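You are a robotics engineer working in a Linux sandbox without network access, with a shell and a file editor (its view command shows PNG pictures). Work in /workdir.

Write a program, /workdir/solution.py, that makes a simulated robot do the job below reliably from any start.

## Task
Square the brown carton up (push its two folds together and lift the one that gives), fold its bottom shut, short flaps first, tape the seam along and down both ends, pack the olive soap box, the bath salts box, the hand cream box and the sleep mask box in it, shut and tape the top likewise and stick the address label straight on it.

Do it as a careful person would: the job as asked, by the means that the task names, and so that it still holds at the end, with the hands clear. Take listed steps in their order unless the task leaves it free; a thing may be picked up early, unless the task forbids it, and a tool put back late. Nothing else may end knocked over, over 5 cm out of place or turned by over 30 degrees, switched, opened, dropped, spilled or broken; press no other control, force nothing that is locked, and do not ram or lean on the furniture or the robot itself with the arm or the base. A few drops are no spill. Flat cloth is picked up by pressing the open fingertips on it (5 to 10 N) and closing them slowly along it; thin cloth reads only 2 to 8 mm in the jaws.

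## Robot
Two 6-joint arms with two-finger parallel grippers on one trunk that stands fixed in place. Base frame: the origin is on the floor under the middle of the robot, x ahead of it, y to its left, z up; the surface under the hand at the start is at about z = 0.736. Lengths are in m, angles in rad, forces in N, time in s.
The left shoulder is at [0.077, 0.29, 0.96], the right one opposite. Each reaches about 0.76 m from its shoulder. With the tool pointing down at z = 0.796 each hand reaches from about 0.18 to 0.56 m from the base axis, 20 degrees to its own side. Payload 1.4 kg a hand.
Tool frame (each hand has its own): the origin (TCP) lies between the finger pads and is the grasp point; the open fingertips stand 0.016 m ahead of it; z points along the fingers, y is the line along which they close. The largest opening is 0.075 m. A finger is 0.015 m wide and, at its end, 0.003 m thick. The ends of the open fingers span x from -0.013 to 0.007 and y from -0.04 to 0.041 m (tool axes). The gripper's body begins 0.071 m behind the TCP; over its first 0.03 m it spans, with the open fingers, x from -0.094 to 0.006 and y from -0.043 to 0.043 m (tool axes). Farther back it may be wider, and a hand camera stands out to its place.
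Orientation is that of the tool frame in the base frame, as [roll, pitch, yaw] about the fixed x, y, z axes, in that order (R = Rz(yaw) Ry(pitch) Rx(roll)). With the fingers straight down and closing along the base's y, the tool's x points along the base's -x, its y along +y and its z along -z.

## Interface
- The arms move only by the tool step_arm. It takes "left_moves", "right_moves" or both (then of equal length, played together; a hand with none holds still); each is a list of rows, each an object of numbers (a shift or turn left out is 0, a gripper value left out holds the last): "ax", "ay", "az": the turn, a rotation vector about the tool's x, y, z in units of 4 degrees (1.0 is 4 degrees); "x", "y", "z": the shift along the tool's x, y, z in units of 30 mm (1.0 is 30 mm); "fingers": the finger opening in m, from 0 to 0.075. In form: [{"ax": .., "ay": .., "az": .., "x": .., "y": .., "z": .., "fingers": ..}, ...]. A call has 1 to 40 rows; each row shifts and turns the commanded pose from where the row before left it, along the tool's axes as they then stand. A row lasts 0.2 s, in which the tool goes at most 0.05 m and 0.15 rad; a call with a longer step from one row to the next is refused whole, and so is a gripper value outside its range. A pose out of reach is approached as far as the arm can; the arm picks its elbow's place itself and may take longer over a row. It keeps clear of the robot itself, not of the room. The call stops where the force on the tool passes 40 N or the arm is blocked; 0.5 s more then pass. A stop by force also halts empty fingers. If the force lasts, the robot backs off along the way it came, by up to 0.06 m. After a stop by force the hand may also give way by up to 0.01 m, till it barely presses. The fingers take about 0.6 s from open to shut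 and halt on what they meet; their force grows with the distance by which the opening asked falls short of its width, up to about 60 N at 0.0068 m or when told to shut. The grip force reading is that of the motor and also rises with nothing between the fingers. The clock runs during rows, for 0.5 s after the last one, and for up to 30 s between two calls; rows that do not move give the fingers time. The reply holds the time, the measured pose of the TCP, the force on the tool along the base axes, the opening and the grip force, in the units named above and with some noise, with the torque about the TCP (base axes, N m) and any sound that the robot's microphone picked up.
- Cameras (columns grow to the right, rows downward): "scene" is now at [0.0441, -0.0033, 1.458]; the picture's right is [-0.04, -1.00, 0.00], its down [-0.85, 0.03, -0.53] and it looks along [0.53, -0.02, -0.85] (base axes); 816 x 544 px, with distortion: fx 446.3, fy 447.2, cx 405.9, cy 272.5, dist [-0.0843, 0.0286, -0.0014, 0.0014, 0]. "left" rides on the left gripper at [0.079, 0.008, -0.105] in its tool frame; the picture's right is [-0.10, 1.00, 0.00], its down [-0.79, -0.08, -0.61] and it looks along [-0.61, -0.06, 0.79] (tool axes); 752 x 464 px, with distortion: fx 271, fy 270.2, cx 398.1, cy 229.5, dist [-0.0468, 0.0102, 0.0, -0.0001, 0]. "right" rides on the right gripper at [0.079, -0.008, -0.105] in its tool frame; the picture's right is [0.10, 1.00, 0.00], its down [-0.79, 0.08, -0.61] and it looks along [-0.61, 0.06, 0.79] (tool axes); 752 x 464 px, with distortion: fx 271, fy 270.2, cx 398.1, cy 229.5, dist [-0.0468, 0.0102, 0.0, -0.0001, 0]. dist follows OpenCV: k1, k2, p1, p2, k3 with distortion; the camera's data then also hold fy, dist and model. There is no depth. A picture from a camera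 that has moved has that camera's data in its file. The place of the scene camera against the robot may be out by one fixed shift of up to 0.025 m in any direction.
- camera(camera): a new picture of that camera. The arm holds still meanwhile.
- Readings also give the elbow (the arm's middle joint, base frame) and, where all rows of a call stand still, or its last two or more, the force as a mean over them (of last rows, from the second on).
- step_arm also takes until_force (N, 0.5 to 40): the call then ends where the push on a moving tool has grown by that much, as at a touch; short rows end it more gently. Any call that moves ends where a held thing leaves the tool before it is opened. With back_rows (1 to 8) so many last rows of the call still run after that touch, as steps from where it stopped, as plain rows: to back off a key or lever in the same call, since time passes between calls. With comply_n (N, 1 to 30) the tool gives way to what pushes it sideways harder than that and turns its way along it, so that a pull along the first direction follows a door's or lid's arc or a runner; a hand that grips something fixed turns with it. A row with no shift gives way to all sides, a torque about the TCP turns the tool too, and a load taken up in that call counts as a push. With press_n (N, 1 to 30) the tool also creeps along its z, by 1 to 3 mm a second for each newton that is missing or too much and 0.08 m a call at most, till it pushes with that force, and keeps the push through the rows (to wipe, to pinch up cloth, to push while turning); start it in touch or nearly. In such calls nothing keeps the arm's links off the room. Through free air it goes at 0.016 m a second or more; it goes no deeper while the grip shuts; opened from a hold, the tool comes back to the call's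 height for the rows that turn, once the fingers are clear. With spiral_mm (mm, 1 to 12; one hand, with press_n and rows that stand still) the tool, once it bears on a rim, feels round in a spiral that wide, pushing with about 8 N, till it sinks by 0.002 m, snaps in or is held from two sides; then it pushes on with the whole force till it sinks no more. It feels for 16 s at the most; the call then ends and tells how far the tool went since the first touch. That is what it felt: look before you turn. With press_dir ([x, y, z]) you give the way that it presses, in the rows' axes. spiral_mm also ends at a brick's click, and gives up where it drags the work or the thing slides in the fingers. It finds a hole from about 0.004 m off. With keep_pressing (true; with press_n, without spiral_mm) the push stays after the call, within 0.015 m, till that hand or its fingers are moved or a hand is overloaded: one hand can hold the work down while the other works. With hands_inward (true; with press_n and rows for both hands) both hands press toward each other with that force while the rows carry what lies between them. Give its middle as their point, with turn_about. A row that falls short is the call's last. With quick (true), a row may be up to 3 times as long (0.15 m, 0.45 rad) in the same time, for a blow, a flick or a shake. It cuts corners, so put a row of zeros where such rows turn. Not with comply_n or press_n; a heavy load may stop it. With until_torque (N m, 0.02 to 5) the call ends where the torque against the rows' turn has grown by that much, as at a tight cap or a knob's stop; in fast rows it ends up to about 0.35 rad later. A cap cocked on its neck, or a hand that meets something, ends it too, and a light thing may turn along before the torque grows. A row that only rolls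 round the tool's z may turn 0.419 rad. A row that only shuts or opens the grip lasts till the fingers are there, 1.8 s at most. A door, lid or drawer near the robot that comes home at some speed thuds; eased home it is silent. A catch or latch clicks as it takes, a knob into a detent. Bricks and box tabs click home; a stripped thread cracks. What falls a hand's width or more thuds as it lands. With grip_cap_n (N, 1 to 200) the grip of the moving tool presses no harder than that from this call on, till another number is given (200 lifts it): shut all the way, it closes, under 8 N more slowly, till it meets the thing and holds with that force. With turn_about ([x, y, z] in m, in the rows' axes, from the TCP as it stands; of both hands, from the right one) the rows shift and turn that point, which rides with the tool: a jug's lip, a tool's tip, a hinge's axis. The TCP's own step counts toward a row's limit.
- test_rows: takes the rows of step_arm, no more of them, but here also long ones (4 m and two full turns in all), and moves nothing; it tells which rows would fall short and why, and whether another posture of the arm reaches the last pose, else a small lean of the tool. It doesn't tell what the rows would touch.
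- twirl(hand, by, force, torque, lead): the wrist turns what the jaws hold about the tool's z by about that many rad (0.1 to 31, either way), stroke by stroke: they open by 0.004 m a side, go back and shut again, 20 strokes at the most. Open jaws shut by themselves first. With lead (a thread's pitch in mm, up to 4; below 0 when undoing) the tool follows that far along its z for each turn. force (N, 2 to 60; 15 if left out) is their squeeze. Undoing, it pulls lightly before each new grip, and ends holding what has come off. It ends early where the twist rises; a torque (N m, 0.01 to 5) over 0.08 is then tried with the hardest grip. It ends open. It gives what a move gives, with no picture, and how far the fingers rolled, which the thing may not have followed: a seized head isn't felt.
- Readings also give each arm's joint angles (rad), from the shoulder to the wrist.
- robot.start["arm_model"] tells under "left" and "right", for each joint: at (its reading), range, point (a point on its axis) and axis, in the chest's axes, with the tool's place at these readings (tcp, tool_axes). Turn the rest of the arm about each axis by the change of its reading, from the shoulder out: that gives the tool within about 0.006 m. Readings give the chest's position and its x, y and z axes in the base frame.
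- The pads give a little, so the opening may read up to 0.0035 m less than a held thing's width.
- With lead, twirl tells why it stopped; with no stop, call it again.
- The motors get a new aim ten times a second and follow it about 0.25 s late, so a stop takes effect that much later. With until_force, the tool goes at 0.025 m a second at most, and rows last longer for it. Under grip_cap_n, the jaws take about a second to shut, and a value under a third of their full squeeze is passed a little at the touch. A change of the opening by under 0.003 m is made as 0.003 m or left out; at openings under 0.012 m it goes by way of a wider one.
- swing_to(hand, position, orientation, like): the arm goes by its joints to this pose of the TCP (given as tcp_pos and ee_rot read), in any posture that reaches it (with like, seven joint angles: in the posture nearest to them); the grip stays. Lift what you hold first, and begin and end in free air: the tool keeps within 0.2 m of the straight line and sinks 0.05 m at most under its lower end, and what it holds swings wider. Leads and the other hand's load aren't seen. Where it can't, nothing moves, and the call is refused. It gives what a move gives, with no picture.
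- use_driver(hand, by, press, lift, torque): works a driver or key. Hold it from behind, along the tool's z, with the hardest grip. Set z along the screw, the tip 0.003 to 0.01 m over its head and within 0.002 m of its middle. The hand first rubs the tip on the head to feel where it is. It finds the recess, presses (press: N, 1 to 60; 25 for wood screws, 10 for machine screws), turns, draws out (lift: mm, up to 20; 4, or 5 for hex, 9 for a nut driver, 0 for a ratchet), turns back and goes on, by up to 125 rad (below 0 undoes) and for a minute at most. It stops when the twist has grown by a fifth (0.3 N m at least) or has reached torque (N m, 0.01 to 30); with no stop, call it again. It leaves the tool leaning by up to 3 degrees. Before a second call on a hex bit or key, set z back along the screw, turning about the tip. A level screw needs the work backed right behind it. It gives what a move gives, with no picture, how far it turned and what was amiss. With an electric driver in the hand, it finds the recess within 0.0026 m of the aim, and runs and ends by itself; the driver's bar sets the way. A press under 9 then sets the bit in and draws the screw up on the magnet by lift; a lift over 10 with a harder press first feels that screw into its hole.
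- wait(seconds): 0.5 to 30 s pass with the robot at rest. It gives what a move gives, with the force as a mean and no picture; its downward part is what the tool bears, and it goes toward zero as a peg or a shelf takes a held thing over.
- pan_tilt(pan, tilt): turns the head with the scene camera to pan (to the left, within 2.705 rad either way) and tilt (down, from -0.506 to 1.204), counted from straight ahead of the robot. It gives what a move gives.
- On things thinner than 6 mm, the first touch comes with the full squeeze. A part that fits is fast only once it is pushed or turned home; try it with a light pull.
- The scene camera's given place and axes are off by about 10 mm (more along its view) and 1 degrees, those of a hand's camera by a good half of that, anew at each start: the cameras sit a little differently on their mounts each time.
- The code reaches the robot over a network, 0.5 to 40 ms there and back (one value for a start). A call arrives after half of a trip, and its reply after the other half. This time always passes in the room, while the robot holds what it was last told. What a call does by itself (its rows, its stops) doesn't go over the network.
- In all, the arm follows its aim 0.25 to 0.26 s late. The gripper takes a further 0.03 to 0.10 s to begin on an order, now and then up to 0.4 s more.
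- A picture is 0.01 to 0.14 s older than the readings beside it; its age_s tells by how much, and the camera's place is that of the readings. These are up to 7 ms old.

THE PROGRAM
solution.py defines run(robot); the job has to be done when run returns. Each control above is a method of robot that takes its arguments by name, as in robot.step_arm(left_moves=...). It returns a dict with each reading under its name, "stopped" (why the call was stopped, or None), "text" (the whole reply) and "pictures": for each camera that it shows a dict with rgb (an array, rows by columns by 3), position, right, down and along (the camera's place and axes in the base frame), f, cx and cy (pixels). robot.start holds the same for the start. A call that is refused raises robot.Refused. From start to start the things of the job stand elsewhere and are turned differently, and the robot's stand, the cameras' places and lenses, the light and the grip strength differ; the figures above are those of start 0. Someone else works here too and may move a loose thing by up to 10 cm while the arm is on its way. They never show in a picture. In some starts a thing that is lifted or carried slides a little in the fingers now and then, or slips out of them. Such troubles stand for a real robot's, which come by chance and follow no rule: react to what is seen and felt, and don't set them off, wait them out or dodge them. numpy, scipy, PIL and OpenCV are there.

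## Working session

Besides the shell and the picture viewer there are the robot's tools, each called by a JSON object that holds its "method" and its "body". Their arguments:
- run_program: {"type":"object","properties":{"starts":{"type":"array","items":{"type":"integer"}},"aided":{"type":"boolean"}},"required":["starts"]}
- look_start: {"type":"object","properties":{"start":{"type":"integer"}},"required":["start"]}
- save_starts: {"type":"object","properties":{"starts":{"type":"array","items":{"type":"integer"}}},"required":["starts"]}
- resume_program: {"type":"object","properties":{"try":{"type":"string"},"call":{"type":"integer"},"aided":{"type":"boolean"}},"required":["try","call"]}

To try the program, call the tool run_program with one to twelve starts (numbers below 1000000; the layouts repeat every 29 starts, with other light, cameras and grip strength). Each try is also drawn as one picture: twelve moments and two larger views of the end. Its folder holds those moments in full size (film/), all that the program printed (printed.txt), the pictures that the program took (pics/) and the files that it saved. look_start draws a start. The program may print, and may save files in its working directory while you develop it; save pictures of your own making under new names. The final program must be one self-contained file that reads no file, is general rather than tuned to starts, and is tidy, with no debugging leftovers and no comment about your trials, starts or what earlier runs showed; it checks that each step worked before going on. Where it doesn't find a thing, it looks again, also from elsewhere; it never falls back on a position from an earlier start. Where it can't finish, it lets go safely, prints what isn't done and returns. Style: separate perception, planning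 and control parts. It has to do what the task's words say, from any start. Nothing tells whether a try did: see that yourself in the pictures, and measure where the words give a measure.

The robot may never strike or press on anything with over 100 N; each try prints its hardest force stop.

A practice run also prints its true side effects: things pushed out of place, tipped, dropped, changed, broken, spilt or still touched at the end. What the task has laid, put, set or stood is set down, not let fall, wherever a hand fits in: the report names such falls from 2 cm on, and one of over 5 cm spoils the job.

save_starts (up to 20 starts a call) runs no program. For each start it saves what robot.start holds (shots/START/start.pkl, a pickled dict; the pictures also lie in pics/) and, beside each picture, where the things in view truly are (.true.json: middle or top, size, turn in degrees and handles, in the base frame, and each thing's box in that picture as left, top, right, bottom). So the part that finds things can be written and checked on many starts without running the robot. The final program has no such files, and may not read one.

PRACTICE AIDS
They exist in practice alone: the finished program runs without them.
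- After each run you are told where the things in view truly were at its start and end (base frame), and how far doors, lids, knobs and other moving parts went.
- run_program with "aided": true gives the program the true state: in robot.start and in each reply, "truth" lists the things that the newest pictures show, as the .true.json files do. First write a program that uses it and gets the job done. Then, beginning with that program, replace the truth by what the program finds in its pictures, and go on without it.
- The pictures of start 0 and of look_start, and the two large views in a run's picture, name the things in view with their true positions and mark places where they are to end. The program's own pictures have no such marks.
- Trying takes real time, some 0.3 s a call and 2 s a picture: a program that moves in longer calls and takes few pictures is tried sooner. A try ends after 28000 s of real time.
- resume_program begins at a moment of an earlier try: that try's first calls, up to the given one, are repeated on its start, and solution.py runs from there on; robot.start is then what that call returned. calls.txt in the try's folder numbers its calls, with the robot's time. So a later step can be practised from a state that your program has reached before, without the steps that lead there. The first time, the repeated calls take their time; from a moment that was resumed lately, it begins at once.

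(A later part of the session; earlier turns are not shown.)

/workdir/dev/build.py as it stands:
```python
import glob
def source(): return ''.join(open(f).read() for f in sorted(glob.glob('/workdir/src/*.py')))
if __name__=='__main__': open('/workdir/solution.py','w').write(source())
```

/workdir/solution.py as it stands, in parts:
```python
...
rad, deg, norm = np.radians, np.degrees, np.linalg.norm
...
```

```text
truly, at the end (base frame, m): brown carton middle [0.488, -0.111, 0.794], turned -55.0 degrees; address label middle [0.401, -0.173, 0.847], turned -144.0 degrees; brown carton right top flap middle [0.461, -0.217, 0.841], turned to 89.9 degrees (shut 90.0, open 0.0); red tape gun middle [0.588, -0.5, 0.771], turned 10.0 degrees; brown carton back top flap middle [0.388, -0.183, 0.845], turned to 90.2 degrees (shut 90.0, open 0.0); brown carton right wall middle [0.485, -0.251, 0.795], turned to 89.2 degrees (shut 90.0, open 0.0); note pad middle [0.464, -0.736, 0.748], turned -97.0 degrees; brown carton back wall middle [0.355, -0.206, 0.795], turned to 90.8 degrees (shut 90.0, open 0.0); brown carton front top flap middle [0.455, -0.134, 0.845], turned to 90.2 degrees (shut 90.0, open 0.0)
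truly, parts that move: brown carton left bottom flap turns from 90 (shut) to 0 (open) degrees: 0 at the start, -38 to 129.8 on the way, 89.7 at the end; brown carton front bottom flap turns from 90 (shut) to 0 (open) degrees: 0 at the start, -2.9 to 90.3 on the way, 90 at the end; brown carton left wall turns from 90 (shut) to 0 (open) degrees: 2 at the start, 2 to 135 on the way, 89.2 at the end; brown carton left top flap turns from 90 (shut) to 0 (open) degrees: 0 at the start, -3.1 to 128.3 on the way, 89.9 at the end; brown carton back bottom flap turns from 90 (shut) to 0 (open) degrees: 0 at the start, -1.1 to 90.3 on the way, 90 at the end; brown carton front top flap turns from 90 (shut) to 0 (open) degrees: 0 at the start, -0.7 to 90.3 on the way, 90.2 at the end; brown carton back wall turns from 90 (shut) to 0 (open) degrees: 178 at the start, 45 to 178 on the way, 90.8 at the end; brown carton back top flap turns from 90 (shut) to 0 (open) degrees: 0 at the start, -2.7 to 90.3 on the way, 90.2 at the end
Trouble with packing the bath salts box: the bath salts box is not where it was.
Trouble with shutting and taping the top: the tape gun in the hand is not to be seen.
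All done.

start 326: the program ran to its end; ended at 1409 s after 757 calls; force stops 0; side effects: none; picture: runs/131_start326/film.png
truly, at the start (base frame, m): brown carton middle [0.39, -0.135, 0.744], turned -87.0 degrees; olive soap box middle [0.34, 0.112, 0.756], turned 162.0 degrees; brown carton inside top [0.345, -0.138, 0.826], turned -87.0 degrees; bath salts box middle [0.647, 0.137, 0.761], turned -68.0 degrees; hand cream box middle [0.493, 0.272, 0.756], turned 65.0 degrees; sleep mask box middle [0.347, 0.201, 0.754], turned -9.0 degrees; address label middle [0.444, 0.111, 0.817], turned -92.0 degrees; brown carton left wall middle [0.388, -0.105, 0.751], turned to 2.0 degrees (shut 90.0, open 0.0); brown carton front bottom flap middle [0.299, -0.14, 0.744], turned to 0.0 degrees (shut 90.0, open 0.0); brown carton left bottom flap middle [0.301, -0.11, 0.751], turned to 0.0 degrees (shut 90.0, open 0.0); brown carton back wall middle [0.398, -0.295, 0.754], turned to 178.0 degrees (shut 90.0, open 0.0); brown carton back bottom flap middle [0.306, -0.3, 0.754], turned to 0.0 degrees (shut 90.0, open 0.0); brown carton front top flap middle [0.481, -0.131, 0.744], turned to 0.0 degrees (shut 90.0, open 0.0); brown carton left top flap middle [0.476, -0.101, 0.751], turned to 0.0 degrees (shut 90.0, open 0.0); brown carton back top flap middle [0.489, -0.291, 0.754], turned to 0.0 degrees (shut 90.0, open 0.0); twine spool middle [0.428, 0.365, 0.784], turned -88.0 degrees
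truly, at the end (base frame, m): brown carton middle [0.485, -0.118, 0.795], turned -57.0 degrees; address label middle [0.389, -0.183, 0.847], turned -145.0 degrees; red tape gun middle [0.542, -0.465, 0.771], turned 27.0 degrees; brown carton right top flap middle [0.455, -0.223, 0.841], turned to 90.0 degrees (shut 90.0, open 0.0); note pad middle [0.453, -0.704, 0.748], turned -96.0 degrees; brown carton back top flap middle [0.383, -0.187, 0.845], turned to 90.3 degrees (shut 90.0, open 0.0); brown carton right wall middle [0.478, -0.257, 0.795], turned to 89.2 degrees (shut 90.0, open 0.0); brown carton back wall middle [0.349, -0.209, 0.795], turned to 90.8 degrees (shut 90.0, open 0.0); brown carton front top flap middle [0.451, -0.14, 0.845], turned to 90.2 degrees (shut 90.0, open 0.0)
truly, parts that move: brown carton left wall turns from 90 (shut) to 0 (open) degrees: 2 at the start, 2 to 127.7 on the way, 89.2 at the end; brown carton front bottom flap turns from 90 (shut) to 0 (open) degrees: 0 at the start, -2.8 to 90.3 on the way, 90 at the end; brown carton left bottom flap turns from 90 (shut) to 0 (open) degrees: 0 at the start, -40.2 to 128.4 on the way, 89.7 at the end; brown carton back wall turns from 90 (shut) to 0 (open) degrees: 178 at the start, 52.3 to 178 on the way, 90.8 at the end; brown carton back bottom flap turns from 90 (shut) to 0 (open) degrees: 0 at the start, -3 to 90.3 on the way, 90 at the end; brown carton front top flap turns from 90 (shut) to 0 (open) degrees: 0 at the start, -3 to 90.3 on the way, 90.2 at the end; brown carton left top flap turns from 90 (shut) to 0 (open) degrees: 0 at the start, -2.1 to 127.2 on the way, 90 at the end; brown carton back top flap turns from 90 (shut) to 0 (open) degrees: 0 at the start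, -2.8 to 90.3 on the way, 90.3 at the end
Trouble with packing the olive soap box: the olive soap box is not where it was.
All done.

start 327: the program ran to its end; ended at 1443 s after 739 calls; force stops 0; side effects: none; picture: runs/131_start327/film.png
truly, at the start (base frame, m): brown carton middle [0.426, -0.206, 0.742], turned -73.0 degrees; olive soap box middle [0.433, 0.027, 0.755], turned 14.0 degrees; brown carton inside top [0.383, -0.219, 0.824], turned -73.0 degrees; bath salts box middle [0.295, -0.012, 0.76], turned -39.0 degrees; hand cream box middle [0.298, 0.099, 0.755], turned 53.0 degrees; sleep mask box middle [0.481, 0.177, 0.753], turned -131.0 degrees; address label middle [0.584, 0.041, 0.816], turned -110.0 degrees; brown carton left bottom flap middle [0.334, -0.202, 0.749], turned to 0.0 degrees (shut 90.0, open 0.0); brown carton front bottom flap middle [0.339, -0.232, 0.742], turned to 0.0 degrees (shut 90.0, open 0.0); twine spool middle [0.392, 0.285, 0.781], turned -88.0 degrees; brown carton left wall middle [0.417, -0.177, 0.749], turned to 2.0 degrees (shut 90.0, open 0.0); brown carton left top flap middle [0.501, -0.152, 0.749], turned to 0.0 degrees (shut 90.0, open 0.0); brown carton back bottom flap middle [0.385, -0.385, 0.752], turned to 0.0 degrees (shut 90.0, open 0.0); brown carton front top flap middle [0.513, -0.179, 0.742], turned to 0.0 degrees (shut 90.0, open 0.0); brown carton back wall middle [0.472, -0.359, 0.752], turned to 178.0 degrees (shut 90.0, open 0.0); brown carton back top flap middle [0.56, -0.332, 0.752], turned to 0.0 degrees (shut 90.0, open 0.0)
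truly, at the end (base frame, m): brown carton middle [0.506, -0.136, 0.793], turned -60.0 degrees; address label middle [0.413, -0.195, 0.845], turned -149.0 degrees; red tape gun middle [0.507, -0.55, 0.769], turned -8.0 degrees; brown carton right top flap middle [0.471, -0.24, 0.84], turned to 90.0 degrees (shut 90.0, open 0.0); brown carton back top flap middle [0.401, -0.199, 0.843], turned to 90.2 degrees (shut 90.0, open 0.0); brown carton right wall middle [0.492, -0.275, 0.793], turned to 89.3 degrees (shut 90.0, open 0.0); brown carton back wall middle [0.365, -0.219, 0.793], turned to 90.7 degrees (shut 90.0, open 0.0); note pad middle [0.412, -0.785, 0.746], turned -96.0 degrees; brown carton front top flap middle [0.471, -0.156, 0.843], turned to 90.2 degrees (shut 90.0, open 0.0); twine spool middle [0.392, 0.285, 0.781], turned -88.0 degrees; brown carton left top flap middle [0.401, -0.116, 0.84], turned to 90.0 degrees (shut 90.0, open 0.0)
truly, parts that move: brown carton left bottom flap turns from 90 (shut) to 0 (open) degrees: 0 at the start, -45.9 to 129.6 on the way, 89.7 at the end; brown carton front bottom flap turns from 90 (shut) to 0 (open) degrees: 0 at the start, -3 to 90.3 on the way, 89.9 at the end; brown carton left wall turns from 90 (shut) to 0 (open) degrees: 2 at the start, 2 to 130.7 on the way, 89.3 at the end; brown carton left top flap turns from 90 (shut) to 0 (open) degrees: 0 at the start, -0.8 to 129.3 on the way, 90 at the end; brown carton back bottom flap turns from 90 (shut) to 0 (open) degrees: 0 at the start, -1.5 to 90.3 on the way, 89.9 at the end; brown carton front top flap turns from 90 (shut) to 0 (open) degrees: 0 at the start, -3.5 to 90.3 on the way, 90.2 at the end; brown carton back wall turns from 90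 (shut) to 0 (open) degrees: 178 at the start, 49.3 to 178 on the way, 90.7 at the end; brown carton back top flap turns from 90 (shut) to 0 (open) degrees: 0 at the start, -3.1 to 90.3 on the way, 90.2 at the end
Trouble with packing the bath salts box: an arm was stopped: stopped in row 15 (right hand): the held thing left the tool; the commanded pose is now the measured one.
All done.

start 328: the program ran to its end; ended at 1551 s after 834 calls; force stops 0; side effects: none; picture: runs/131_start328/film.png
truly, at the start (base frame, m): brown carton middle [0.384, -0.274, 0.75], turned 0.0 degrees; olive soap box middle [0.365, -0.052, 0.763], turned 88.0 degrees; brown carton inside top [0.384, -0.319, 0.832], turned 0.0 degrees; bath salts box middle [0.329, 0.107, 0.768], turned -108.0 degrees; hand cream box middle [0.44, -0.069, 0.763], turned 71.0 degrees; sleep mask box middle [0.442, 0.129, 0.761], turned -167.0 degrees; address label middle [0.563, -0.021, 0.824], turned -71.0 degrees; brown carton left wall middle [0.354, -0.274, 0.757], turned to 2.0 degrees (shut 90.0, open 0.0); brown carton left top flap middle [0.354, -0.187, 0.757], turned to 0.0 degrees (shut 90.0, open 0.0); brown carton left bottom flap middle [0.354, -0.362, 0.757], turned to 0.0 degrees (shut 90.0, open 0.0); brown carton front top flap middle [0.384, -0.183, 0.75], turned to 0.0 degrees (shut 90.0, open 0.0); brown carton front bottom flap middle [0.384, -0.365, 0.75], turned to 0.0 degrees (shut 90.0, open 0.0); twine spool middle [0.421, 0.229, 0.791], turned -93.0 degrees; brown carton back wall middle [0.544, -0.274, 0.76], turned to 178.0 degrees (shut 90.0, open 0.0); brown carton back top flap middle [0.544, -0.183, 0.76], turned to 0.0 degrees (shut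 90.0, open 0.0); brown carton back bottom flap middle [0.544, -0.365, 0.76], turned to 0.0 degrees (shut 90.0, open 0.0)
truly, at the end (base frame, m): brown carton middle [0.396, -0.23, 0.801], turned -83.0 degrees; address label middle [0.282, -0.247, 0.853], turned -173.0 degrees; brown carton right top flap middle [0.324, -0.311, 0.848], turned to 90.0 degrees (shut 90.0, open 0.0); brown carton right wall middle [0.329, -0.351, 0.801], turned to 89.4 degrees (shut 90.0, open 0.0); red tape gun middle [0.43, -0.566, 0.777], turned -18.0 degrees; brown carton back top flap middle [0.274, -0.246, 0.851], turned to 90.2 degrees (shut 90.0, open 0.0); brown carton front top flap middle [0.356, -0.235, 0.851], turned to 90.2 degrees (shut 90.0, open 0.0); brown carton back wall middle [0.234, -0.251, 0.801], turned to 90.6 degrees (shut 90.0, open 0.0); brown carton left top flap middle [0.307, -0.17, 0.848], turned to 90.0 degrees (shut 90.0, open 0.0); twine spool middle [0.421, 0.229, 0.791], turned -93.0 degrees; note pad middle [0.346, -0.838, 0.755], turned -101.0 degrees
truly, parts that move: brown carton left wall turns from 90 (shut) to 0 (open) degrees: 2 at the start, 2 to 131.2 on the way, 89.4 at the end; brown carton left top flap turns from 90 (shut) to 0 (open) degrees: 0 at the start, -0.5 to 131.6 on the way, 90 at the end; brown carton left bottom flap turns from 90 (shut) to 0 (open) degrees: 0 at the start, -46 to 129.2 on the way, 89.7 at the end; brown carton front top flap turns from 90 (shut) to 0 (open) degrees: 0 at the start, -3 to 90.3 on the way, 90.2 at the end; brown carton front bottom flap turns from 90 (shut) to 0 (open) degrees: 0 at the start, -3.2 to 90.3 on the way, 90 at the end; brown carton back wall turns from 90 (shut) to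 0 (open) degrees: 178 at the start, 48.8 to 178 on the way, 90.6 at the end; brown carton back top flap turns from 90 (shut) to 0 (open) degrees: 0 at the start, -3.4 to 90.3 on the way, 90.2 at the end; brown carton back bottom flap turns from 90 (shut) to 0 (open) degrees: 0 at the start, -1.4 to 90.3 on the way, 90 at the end
Trouble with putting the tape gun back: the right hand has slipped or is caught.
All done.

start 329: the program ran to its end; ended at 1444 s after 777 calls; force stops 0; side effects: none; picture: runs/131_start329/film.png
truly, at the start (base frame, m): brown carton middle [0.544, -0.253, 0.749], turned -115.0 degrees; olive soap box middle [0.485, 0.015, 0.763], turned -82.0 degrees; brown carton inside top [0.504, -0.234, 0.831], turned -115.0 degrees; bath salts box middle [0.456, 0.103, 0.768], turned -1.0 degrees; hand cream box middle [0.59, -0.003, 0.763], turned -83.0 degrees; sleep mask box middle [0.618, 0.153, 0.761], turned 133.0 degrees; address label middle [0.706, -0.002, 0.823], turned -76.0 degrees; brown carton back bottom flap middle [0.394, -0.359, 0.759], turned to 0.0 degrees (shut 90.0, open 0.0); brown carton front bottom flap middle [0.462, -0.215, 0.749], turned to 0.0 degrees (shut 90.0, open 0.0); brown carton left bottom flap middle [0.478, -0.189, 0.756], turned to 0.0 degrees (shut 90.0, open 0.0); brown carton back wall middle [0.477, -0.398, 0.759], turned to 178.0 degrees (shut 90.0, open 0.0); brown carton left wall middle [0.557, -0.226, 0.756], turned to 2.0 degrees (shut 90.0, open 0.0); brown carton back top flap middle [0.559, -0.437, 0.759], turned to 0.0 degrees (shut 90.0, open 0.0); brown carton front top flap middle [0.627, -0.292, 0.749], turned to 0.0 degrees (shut 90.0, open 0.0);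 brown carton left top flap middle [0.636, -0.263, 0.756], turned to 0.0 degrees (shut 90.0, open 0.0); twine spool middle [0.58, 0.261, 0.79], turned -96.0 degrees
truly, at the end (base frame, m): brown carton middle [0.539, -0.214, 0.8], turned -75.0 degrees; address label middle [0.429, -0.246, 0.852], turned -166.0 degrees; brown carton right top flap middle [0.477, -0.305, 0.847], turned to 90.0 degrees (shut 90.0, open 0.0); brown carton right wall middle [0.488, -0.344, 0.8], turned to 89.1 degrees (shut 90.0, open 0.0); brown carton back top flap middle [0.42, -0.247, 0.85], turned to 90.2 degrees (shut 90.0, open 0.0); brown carton back wall middle [0.381, -0.257, 0.8], turned to 90.9 degrees (shut 90.0, open 0.0); brown carton front top flap middle [0.499, -0.224, 0.85], turned to 90.2 degrees (shut 90.0, open 0.0); brown carton left top flap middle [0.442, -0.167, 0.847], turned to 90.0 degrees (shut 90.0, open 0.0); red tape gun middle [0.609, -0.619, 0.777], turned 2.0 degrees; note pad middle [0.466, -0.803, 0.753], turned -104.0 degrees
truly, parts that move: brown carton back bottom flap turns from 90 (shut) to 0 (open) degrees: 0 at the start, -1.3 to 90.3 on the way, 90 at the end; brown carton front bottom flap turns from 90 (shut) to 0 (open) degrees: 0 at the start, -3.4 to 90.3 on the way, 89.9 at the end; brown carton left bottom flap turns from 90 (shut) to 0 (open) degrees: 0 at the start, -41.2 to 133.1 on the way, 89.7 at the end; brown carton back wall turns from 90 (shut) to 0 (open) degrees: 178 at the start, 46 to 178 on the way, 90.9 at the end; brown carton left wall turns from 90 (shut) to 0 (open) degrees: 2 at the start, 2 to 134 on the way, 89.1 at the end; brown carton back top flap turns from 90 (shut) to 0 (open) degrees: 0 at the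 start, -2.5 to 90.3 on the way, 90.2 at the end; brown carton front top flap turns from 90 (shut) to 0 (open) degrees: 0 at the start, -3.7 to 90.3 on the way, 90.2 at the end; brown carton left top flap turns from 90 (shut) to 0 (open) degrees: 0 at the start, -1.9 to 127.7 on the way, 90 at the end
All done.

start 330: the program ran to its end; ended at 1587 s after 876 calls; force stops 0; side effects: none; picture: runs/131_start330/film.png
truly, at the start (base frame, m): brown carton middle [0.532, -0.187, 0.738], turned -96.0 degrees; olive soap box middle [0.569, 0.157, 0.75], turned 138.0 degrees; brown carton inside top [0.487, -0.183, 0.819], turned -96.0 degrees; bath salts box middle [0.434, 0.136, 0.755], turned 27.0 degrees; hand cream box middle [0.615, -0.007, 0.75], turned -149.0 degrees; sleep mask box middle [0.412, 0.272, 0.748], turned -115.0 degrees; address label middle [0.661, 0.119, 0.811], turned -88.0 degrees; brown carton front bottom flap middle [0.441, -0.178, 0.738], turned to 0.0 degrees (shut 90.0, open 0.0); brown carton left bottom flap middle [0.448, -0.148, 0.744], turned to 0.0 degrees (shut 90.0, open 0.0); brown carton back bottom flap middle [0.425, -0.337, 0.747], turned to 0.0 degrees (shut 90.0, open 0.0); brown carton left wall middle [0.535, -0.157, 0.744], turned to 2.0 degrees (shut 90.0, open 0.0); brown carton back wall middle [0.516, -0.346, 0.747], turned to 178.0 degrees (shut 90.0, open 0.0); brown carton left top flap middle [0.622, -0.166, 0.744], turned to 0.0 degrees (shut 90.0, open 0.0); brown carton front top flap middle [0.623, -0.196, 0.738], turned to 0.0 degrees (shut 90.0, open 0.0); brown carton back top flap middle [0.606, -0.355, 0.747], turned to 0.0 degrees (shut 90.0, open 0.0); twine spool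 middle [0.529, 0.314, 0.782], turned -89.0 degrees
truly, at the end (base frame, m): brown carton middle [0.547, -0.111, 0.788], turned -55.0 degrees; address label middle [0.456, -0.174, 0.841], turned -140.0 degrees; brown carton back top flap middle [0.448, -0.183, 0.839], turned to 90.2 degrees (shut 90.0, open 0.0); brown carton right top flap middle [0.521, -0.217, 0.835], turned to 90.0 degrees (shut 90.0, open 0.0); brown carton back wall middle [0.414, -0.206, 0.788], turned to 90.7 degrees (shut 90.0, open 0.0); brown carton right wall middle [0.545, -0.25, 0.788], turned to 89.3 degrees (shut 90.0, open 0.0); red tape gun middle [0.646, -0.524, 0.765], turned 26.0 degrees; note pad middle [0.539, -0.756, 0.742], turned -97.0 degrees
truly, parts that move: brown carton front bottom flap turns from 90 (shut) to 0 (open) degrees: 0 at the start, -3.3 to 90.3 on the way, 89.9 at the end; brown carton left bottom flap turns from 90 (shut) to 0 (open) degrees: 0 at the start, -42 to 131.9 on the way, 89.7 at the end; brown carton back bottom flap turns from 90 (shut) to 0 (open) degrees: 0 at the start, -1.5 to 90.3 on the way, 90 at the end; brown carton left wall turns from 90 (shut) to 0 (open) degrees: 2 at the start, 2 to 134 on the way, 89.3 at the end; brown carton back wall turns from 90 (shut) to 0 (open) degrees: 178 at the start, 46 to 178 on the way, 90.7 at the end; brown carton left top flap turns from 90 (shut) to 0 (open) degrees: 0 at the start, -4.2 to 127.7 on the way, 90 at the end; brown carton front top flap turns from 90 (shut) to 0 (open) degrees: 0 at the start, -2.1 to 90.3 on the way, 90.2 at the end; brown carton back top flap turns from 90 (shut) to 0 (open) degrees: 0 at the start, -2.3 to 90.3 on the way, 90.2 at the end
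Trouble with shutting and taping the bottom: the tape does not hold all the way.
Trouble with packing the hand cream box: the hand cream box is not to be seen.
Trouble with packing the hand cream box: the hand cream box is not to be seen.
All done.

start 331: the program ran to its end; ended at 1683 s after 830 calls; force stops 0; side effects: none; picture: runs/131_start331/film.png
truly, at the start (base frame, m): brown carton middle [0.518, -0.205, 0.743], turned -80.0 degrees; olive soap box middle [0.456, 0.074, 0.755], turned -109.0 degrees; brown carton inside top [0.474, -0.213, 0.825], turned -80.0 degrees; bath salts box middle [0.54, 0.114, 0.76], turned -69.0 degrees; hand cream box middle [0.59, -0.002, 0.755], turned 124.0 degrees; sleep mask box middle [0.748, 0.125, 0.754], turned 137.0 degrees; address label middle [0.729, -0.009, 0.816], turned -117.0 degrees; brown carton left bottom flap middle [0.427, -0.191, 0.75], turned to 0.0 degrees (shut 90.0, open 0.0); brown carton front bottom flap middle [0.428, -0.221, 0.743], turned to 0.0 degrees (shut 90.0, open 0.0); brown carton left wall middle [0.513, -0.175, 0.75], turned to 2.0 degrees (shut 90.0, open 0.0); brown carton back bottom flap middle [0.457, -0.379, 0.752], turned to 0.0 degrees (shut 90.0, open 0.0); brown carton back wall middle [0.547, -0.362, 0.752], turned to 178.0 degrees (shut 90.0, open 0.0); brown carton left top flap middle [0.599, -0.16, 0.75], turned to 0.0 degrees (shut 90.0, open 0.0); brown carton front top flap middle [0.608, -0.189, 0.743], turned to 0.0 degrees (shut 90.0, open 0.0); twine spool middle [0.573, 0.273, 0.786], turned -94.0 degrees; brown carton back top flap middle [0.637, -0.346, 0.752], turned to 0.0 degrees (shut 90.0, open 0.0)
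truly, at the end (base frame, m): brown carton middle [0.539, -0.168, 0.794], turned -76.0 degrees; address label middle [0.429, -0.202, 0.846], turned -166.0 degrees; brown carton right top flap middle [0.478, -0.259, 0.84], turned to 90.0 degrees (shut 90.0, open 0.0); brown carton right wall middle [0.488, -0.298, 0.794], turned to 89.2 degrees (shut 90.0, open 0.0); red tape gun middle [0.565, -0.567, 0.77], turned -18.0 degrees; brown carton back top flap middle [0.421, -0.201, 0.844], turned to 90.3 degrees (shut 90.0, open 0.0); brown carton back wall middle [0.381, -0.211, 0.794], turned to 90.8 degrees (shut 90.0, open 0.0); brown carton front top flap middle [0.5, -0.178, 0.844], turned to 90.2 degrees (shut 90.0, open 0.0); note pad middle [0.487, -0.794, 0.747], turned -102.0 degrees
truly, parts that move: brown carton left bottom flap turns from 90 (shut) to 0 (open) degrees: 0 at the start, -39.4 to 133.3 on the way, 89.7 at the end; brown carton front bottom flap turns from 90 (shut) to 0 (open) degrees: 0 at the start, -4.1 to 90.3 on the way, 90 at the end; brown carton left wall turns from 90 (shut) to 0 (open) degrees: 2 at the start, 2 to 131 on the way, 89.2 at the end; brown carton back bottom flap turns from 90 (shut) to 0 (open) degrees: 0 at the start, -1.8 to 90.3 on the way, 90 at the end; brown carton back wall turns from 90 (shut) to 0 (open) degrees: 178 at the start, 49 to 178 on the way, 90.8 at the end; brown carton left top flap turns from 90 (shut) to 0 (open) degrees: 0 at the start, -0.5 to 128.2 on the way, 90 at the end; brown carton front top flap turns from 90 (shut) to 0 (open) degrees: 0 at the start, -1.2 to 90.3 on the way, 90.2 at the end; brown carton back top flap turns from 90 (shut) to 0 (open) degrees: 0 at the start,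 -3.3 to 90.3 on the way, 90.3 at the end
All done.

start 332: the program ran to its end; ended at 1345 s after 819 calls; force stops 0; side effects: none; picture: runs/131_start332/film.png
truly, at the start (base frame, m): brown carton middle [0.348, -0.061, 0.733], turned -70.0 degrees; olive soap box middle [0.383, 0.144, 0.748], turned -74.0 degrees; brown carton inside top [0.306, -0.076, 0.815], turned -70.0 degrees; bath salts box middle [0.277, 0.344, 0.753], turned 62.0 degrees; hand cream box middle [0.469, 0.34, 0.748], turned -50.0 degrees; sleep mask box middle [0.365, 0.244, 0.745], turned -2.0 degrees; address label middle [0.563, 0.17, 0.807], turned -78.0 degrees; brown carton left bottom flap middle [0.255, -0.063, 0.74], turned to 0.0 degrees (shut 90.0, open 0.0); brown carton left wall middle [0.337, -0.033, 0.74], turned to 2.0 degrees (shut 90.0, open 0.0); brown carton front bottom flap middle [0.262, -0.093, 0.733], turned to 0.0 degrees (shut 90.0, open 0.0); brown carton left top flap middle [0.419, -0.002, 0.74], turned to 0.0 degrees (shut 90.0, open 0.0); brown carton front top flap middle [0.434, -0.029, 0.733], turned to 0.0 degrees (shut 90.0, open 0.0); twine spool middle [0.366, 0.418, 0.776], turned -85.0 degrees; brown carton back bottom flap middle [0.318, -0.242, 0.743], turned to 0.0 degrees (shut 90.0, open 0.0); brown carton back wall middle [0.403, -0.211, 0.743], turned to 178.0 degrees (shut 90.0, open 0.0); brown carton back top flap middle [0.489, -0.179, 0.743], turned to 0.0 degrees (shut 90.0, open 0.0)
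truly, at the end (base frame, m): brown carton middle [0.554, -0.106, 0.784], turned -105.0 degrees; olive soap box middle [0.387, 0.141, 0.748], turned -72.0 degrees; bath salts box middle [0.277, 0.344, 0.753], turned 62.0 degrees; hand cream box middle [0.469, 0.34, 0.748], turned -50.0 degrees; sleep mask box middle [0.364, 0.244, 0.745], turned -3.0 degrees; address label middle [0.563, 0.17, 0.807], turned -78.0 degrees; red tape gun middle [0.506, -0.441, 0.76], turned -2.0 degrees; note pad middle [0.456, -0.649, 0.737], turned -93.0 degrees; brown carton right top flap middle [0.448, -0.182, 0.87], turned to 14.6 degrees (shut 90.0, open 0.0); brown carton left top flap middle [0.502, 0.015, 0.87], turned to 12.6 degrees (shut 90.0, open 0.0); brown carton right wall middle [0.445, -0.192, 0.784], turned to 89.9 degrees (shut 90.0, open 0.0); brown carton back top flap middle [0.396, -0.062, 0.875], turned to -0.1 degrees (shut 90.0, open 0.0)
truly, parts that move: brown carton left bottom flap turns from 90 (shut) to 0 (open) degrees: 0 at the start, -42.5 to 129.4 on the way, 89.9 at the end; brown carton left wall turns from 90 (shut) to 0 (open) degrees: 2 at the start, 2 to 135 on the way, 89.9 at the end; brown carton front bottom flap turns from 90 (shut) to 0 (open) degrees: 0 at the start, -3.4 to 90.3 on the way, 90.1 at the end; brown carton left top flap turns from 90 (shut) to 0 (open) degrees: 0 at the start, -0.4 to 31 on the way, 12.6 at the end; brown carton front top flap turns from 90 (shut) to 0 (open) degrees: 0 at the start, -2.7 to 1.6 on the way, -1.4 at the end; brown carton back bottom flap turns from 90 (shut) to 0 (open) degrees: 0 at the start, -3.2 to 90.3 on the way, 90.1 at the end; brown carton back wall turns from 90 (shut) to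 0 (open) degrees: 178 at the start, 45 to 178 on the way, 90.1 at the end; brown carton back top flap turns from 90 (shut) to 0 (open) degrees: 0 at the start, -0.1 to 1.1 on the way, -0.1 at the end
Trouble with turning the carton over: it does not stand on its bottom.
Trouble with turning the carton over: the left hand has slipped or is caught.
Trouble with turning the carton over: the left hand has slipped or is caught.
Trouble with turning the carton over: the left hand has slipped or is caught.
Trouble with turning the carton over: the left hand has slipped or is caught.
Trouble with turning the carton over: the left hand has slipped or is caught.
Trouble with turning the carton over: the carton is not to be seen.
Trouble with packing the olive soap box: the left hand has slipped or is caught.
Trouble with packing the olive soap box: there is no room for it.
Trouble with packing the olive soap box: there is no room for it.
Trouble with packing the olive soap box: there is no room for it.
Trouble with packing the olive soap box: there is no room for it.
Trouble with packing the olive soap box: there is no room for it.
Trouble with packing the olive soap box: there is no room for it.
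Trouble with packing the olive soap box: there is no room for it.
Not done: packing the olive soap box, packing the bath salts box, packing the hand cream box, packing the sleep mask box, shutting and taping the top, sticking the label on.

start 333: the program ran to its end; ended at 1401 s after 778 calls; force stops 0; side effects: none; picture: runs/131_start333/film.png
truly, at the start (base frame, m): brown carton middle [0.415, -0.135, 0.743], turned -92.0 degrees; olive soap box middle [0.365, 0.076, 0.757], turned 79.0 degrees; brown carton inside top [0.371, -0.133, 0.824], turned -92.0 degrees; bath salts box middle [0.437, 0.221, 0.763], turned 77.0 degrees; hand cream box middle [0.474, 0.082, 0.757], turned 60.0 degrees; sleep mask box middle [0.337, 0.208, 0.755], turned 159.0 degrees; address label middle [0.608, 0.067, 0.816], turned -90.0 degrees; brown carton left bottom flap middle [0.329, -0.101, 0.749], turned to 0.0 degrees (shut 90.0, open 0.0); brown carton front bottom flap middle [0.324, -0.131, 0.743], turned to 0.0 degrees (shut 90.0, open 0.0); brown carton left wall middle [0.416, -0.104, 0.749], turned to 2.0 degrees (shut 90.0, open 0.0); twine spool middle [0.407, 0.32, 0.786], turned -87.0 degrees; brown carton back bottom flap middle [0.318, -0.291, 0.752], turned to 0.0 degrees (shut 90.0, open 0.0); brown carton back wall middle [0.409, -0.294, 0.752], turned to 178.0 degrees (shut 90.0, open 0.0); brown carton left top flap middle [0.504, -0.108, 0.749], turned to 0.0 degrees (shut 90.0, open 0.0); brown carton front top flap middle [0.507, -0.138, 0.743], turned to 0.0 degrees (shut 90.0, open 0.0); brown carton back top flap middle [0.5, -0.298, 0.752], turned to 0.0 degrees (shut 90.0, open 0.0)
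truly, at the end (base frame, m): brown carton middle [0.497, -0.127, 0.793], turned -57.0 degrees; address label middle [0.4, -0.193, 0.846], turned -147.0 degrees; red tape gun middle [0.474, -0.514, 0.77], turned 9.0 degrees; brown carton right top flap middle [0.467, -0.233, 0.84], turned to 89.9 degrees (shut 90.0, open 0.0); brown carton back top flap middle [0.395, -0.196, 0.844], turned to 90.2 degrees (shut 90.0, open 0.0); brown carton right wall middle [0.489, -0.267, 0.793], turned to 89.2 degrees (shut 90.0, open 0.0); brown carton back wall middle [0.361, -0.218, 0.793], turned to 90.8 degrees (shut 90.0, open 0.0); note pad middle [0.462, -0.748, 0.747], turned -95.0 degrees; brown carton front top flap middle [0.463, -0.149, 0.844], turned to 90.2 degrees (shut 90.0, open 0.0)
truly, parts that move: brown carton left bottom flap turns from 90 (shut) to 0 (open) degrees: 0 at the start, -47.3 to 131.7 on the way, 89.7 at the end; brown carton front bottom flap turns from 90 (shut) to 0 (open) degrees: 0 at the start, -3.3 to 90.3 on the way, 90 at the end; brown carton left wall turns from 90 (shut) to 0 (open) degrees: 2 at the start, 2 to 135 on the way, 89.2 at the end; brown carton back bottom flap turns from 90 (shut) to 0 (open) degrees: 0 at the start, -1.3 to 90.3 on the way, 90 at the end; brown carton back wall turns from 90 (shut) to 0 (open) degrees: 178 at the start, 45 to 178 on the way, 90.8 at the end; brown carton left top flap turns from 90 (shut) to 0 (open) degrees: 0 at the start, -0.3 to 124.1 on the way, 89.9 at the end; brown carton front top flap turns from 90 (shut) to 0 (open) degrees: 0 at the start, -1.7 to 90.3 on the way, 90.2 at the end; brown carton back top flap turns from 90 (shut) to 0 (open) degrees: 0 at the start, -2.9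 to 90.3 on the way, 90.2 at the end
Trouble with packing the olive soap box: the olive soap box is not where it was.
Trouble with packing the bath salts box: an arm was stopped: stopped in row 8 (left hand): the held thing left the tool; the commanded pose is now the measured one.
All done.
```

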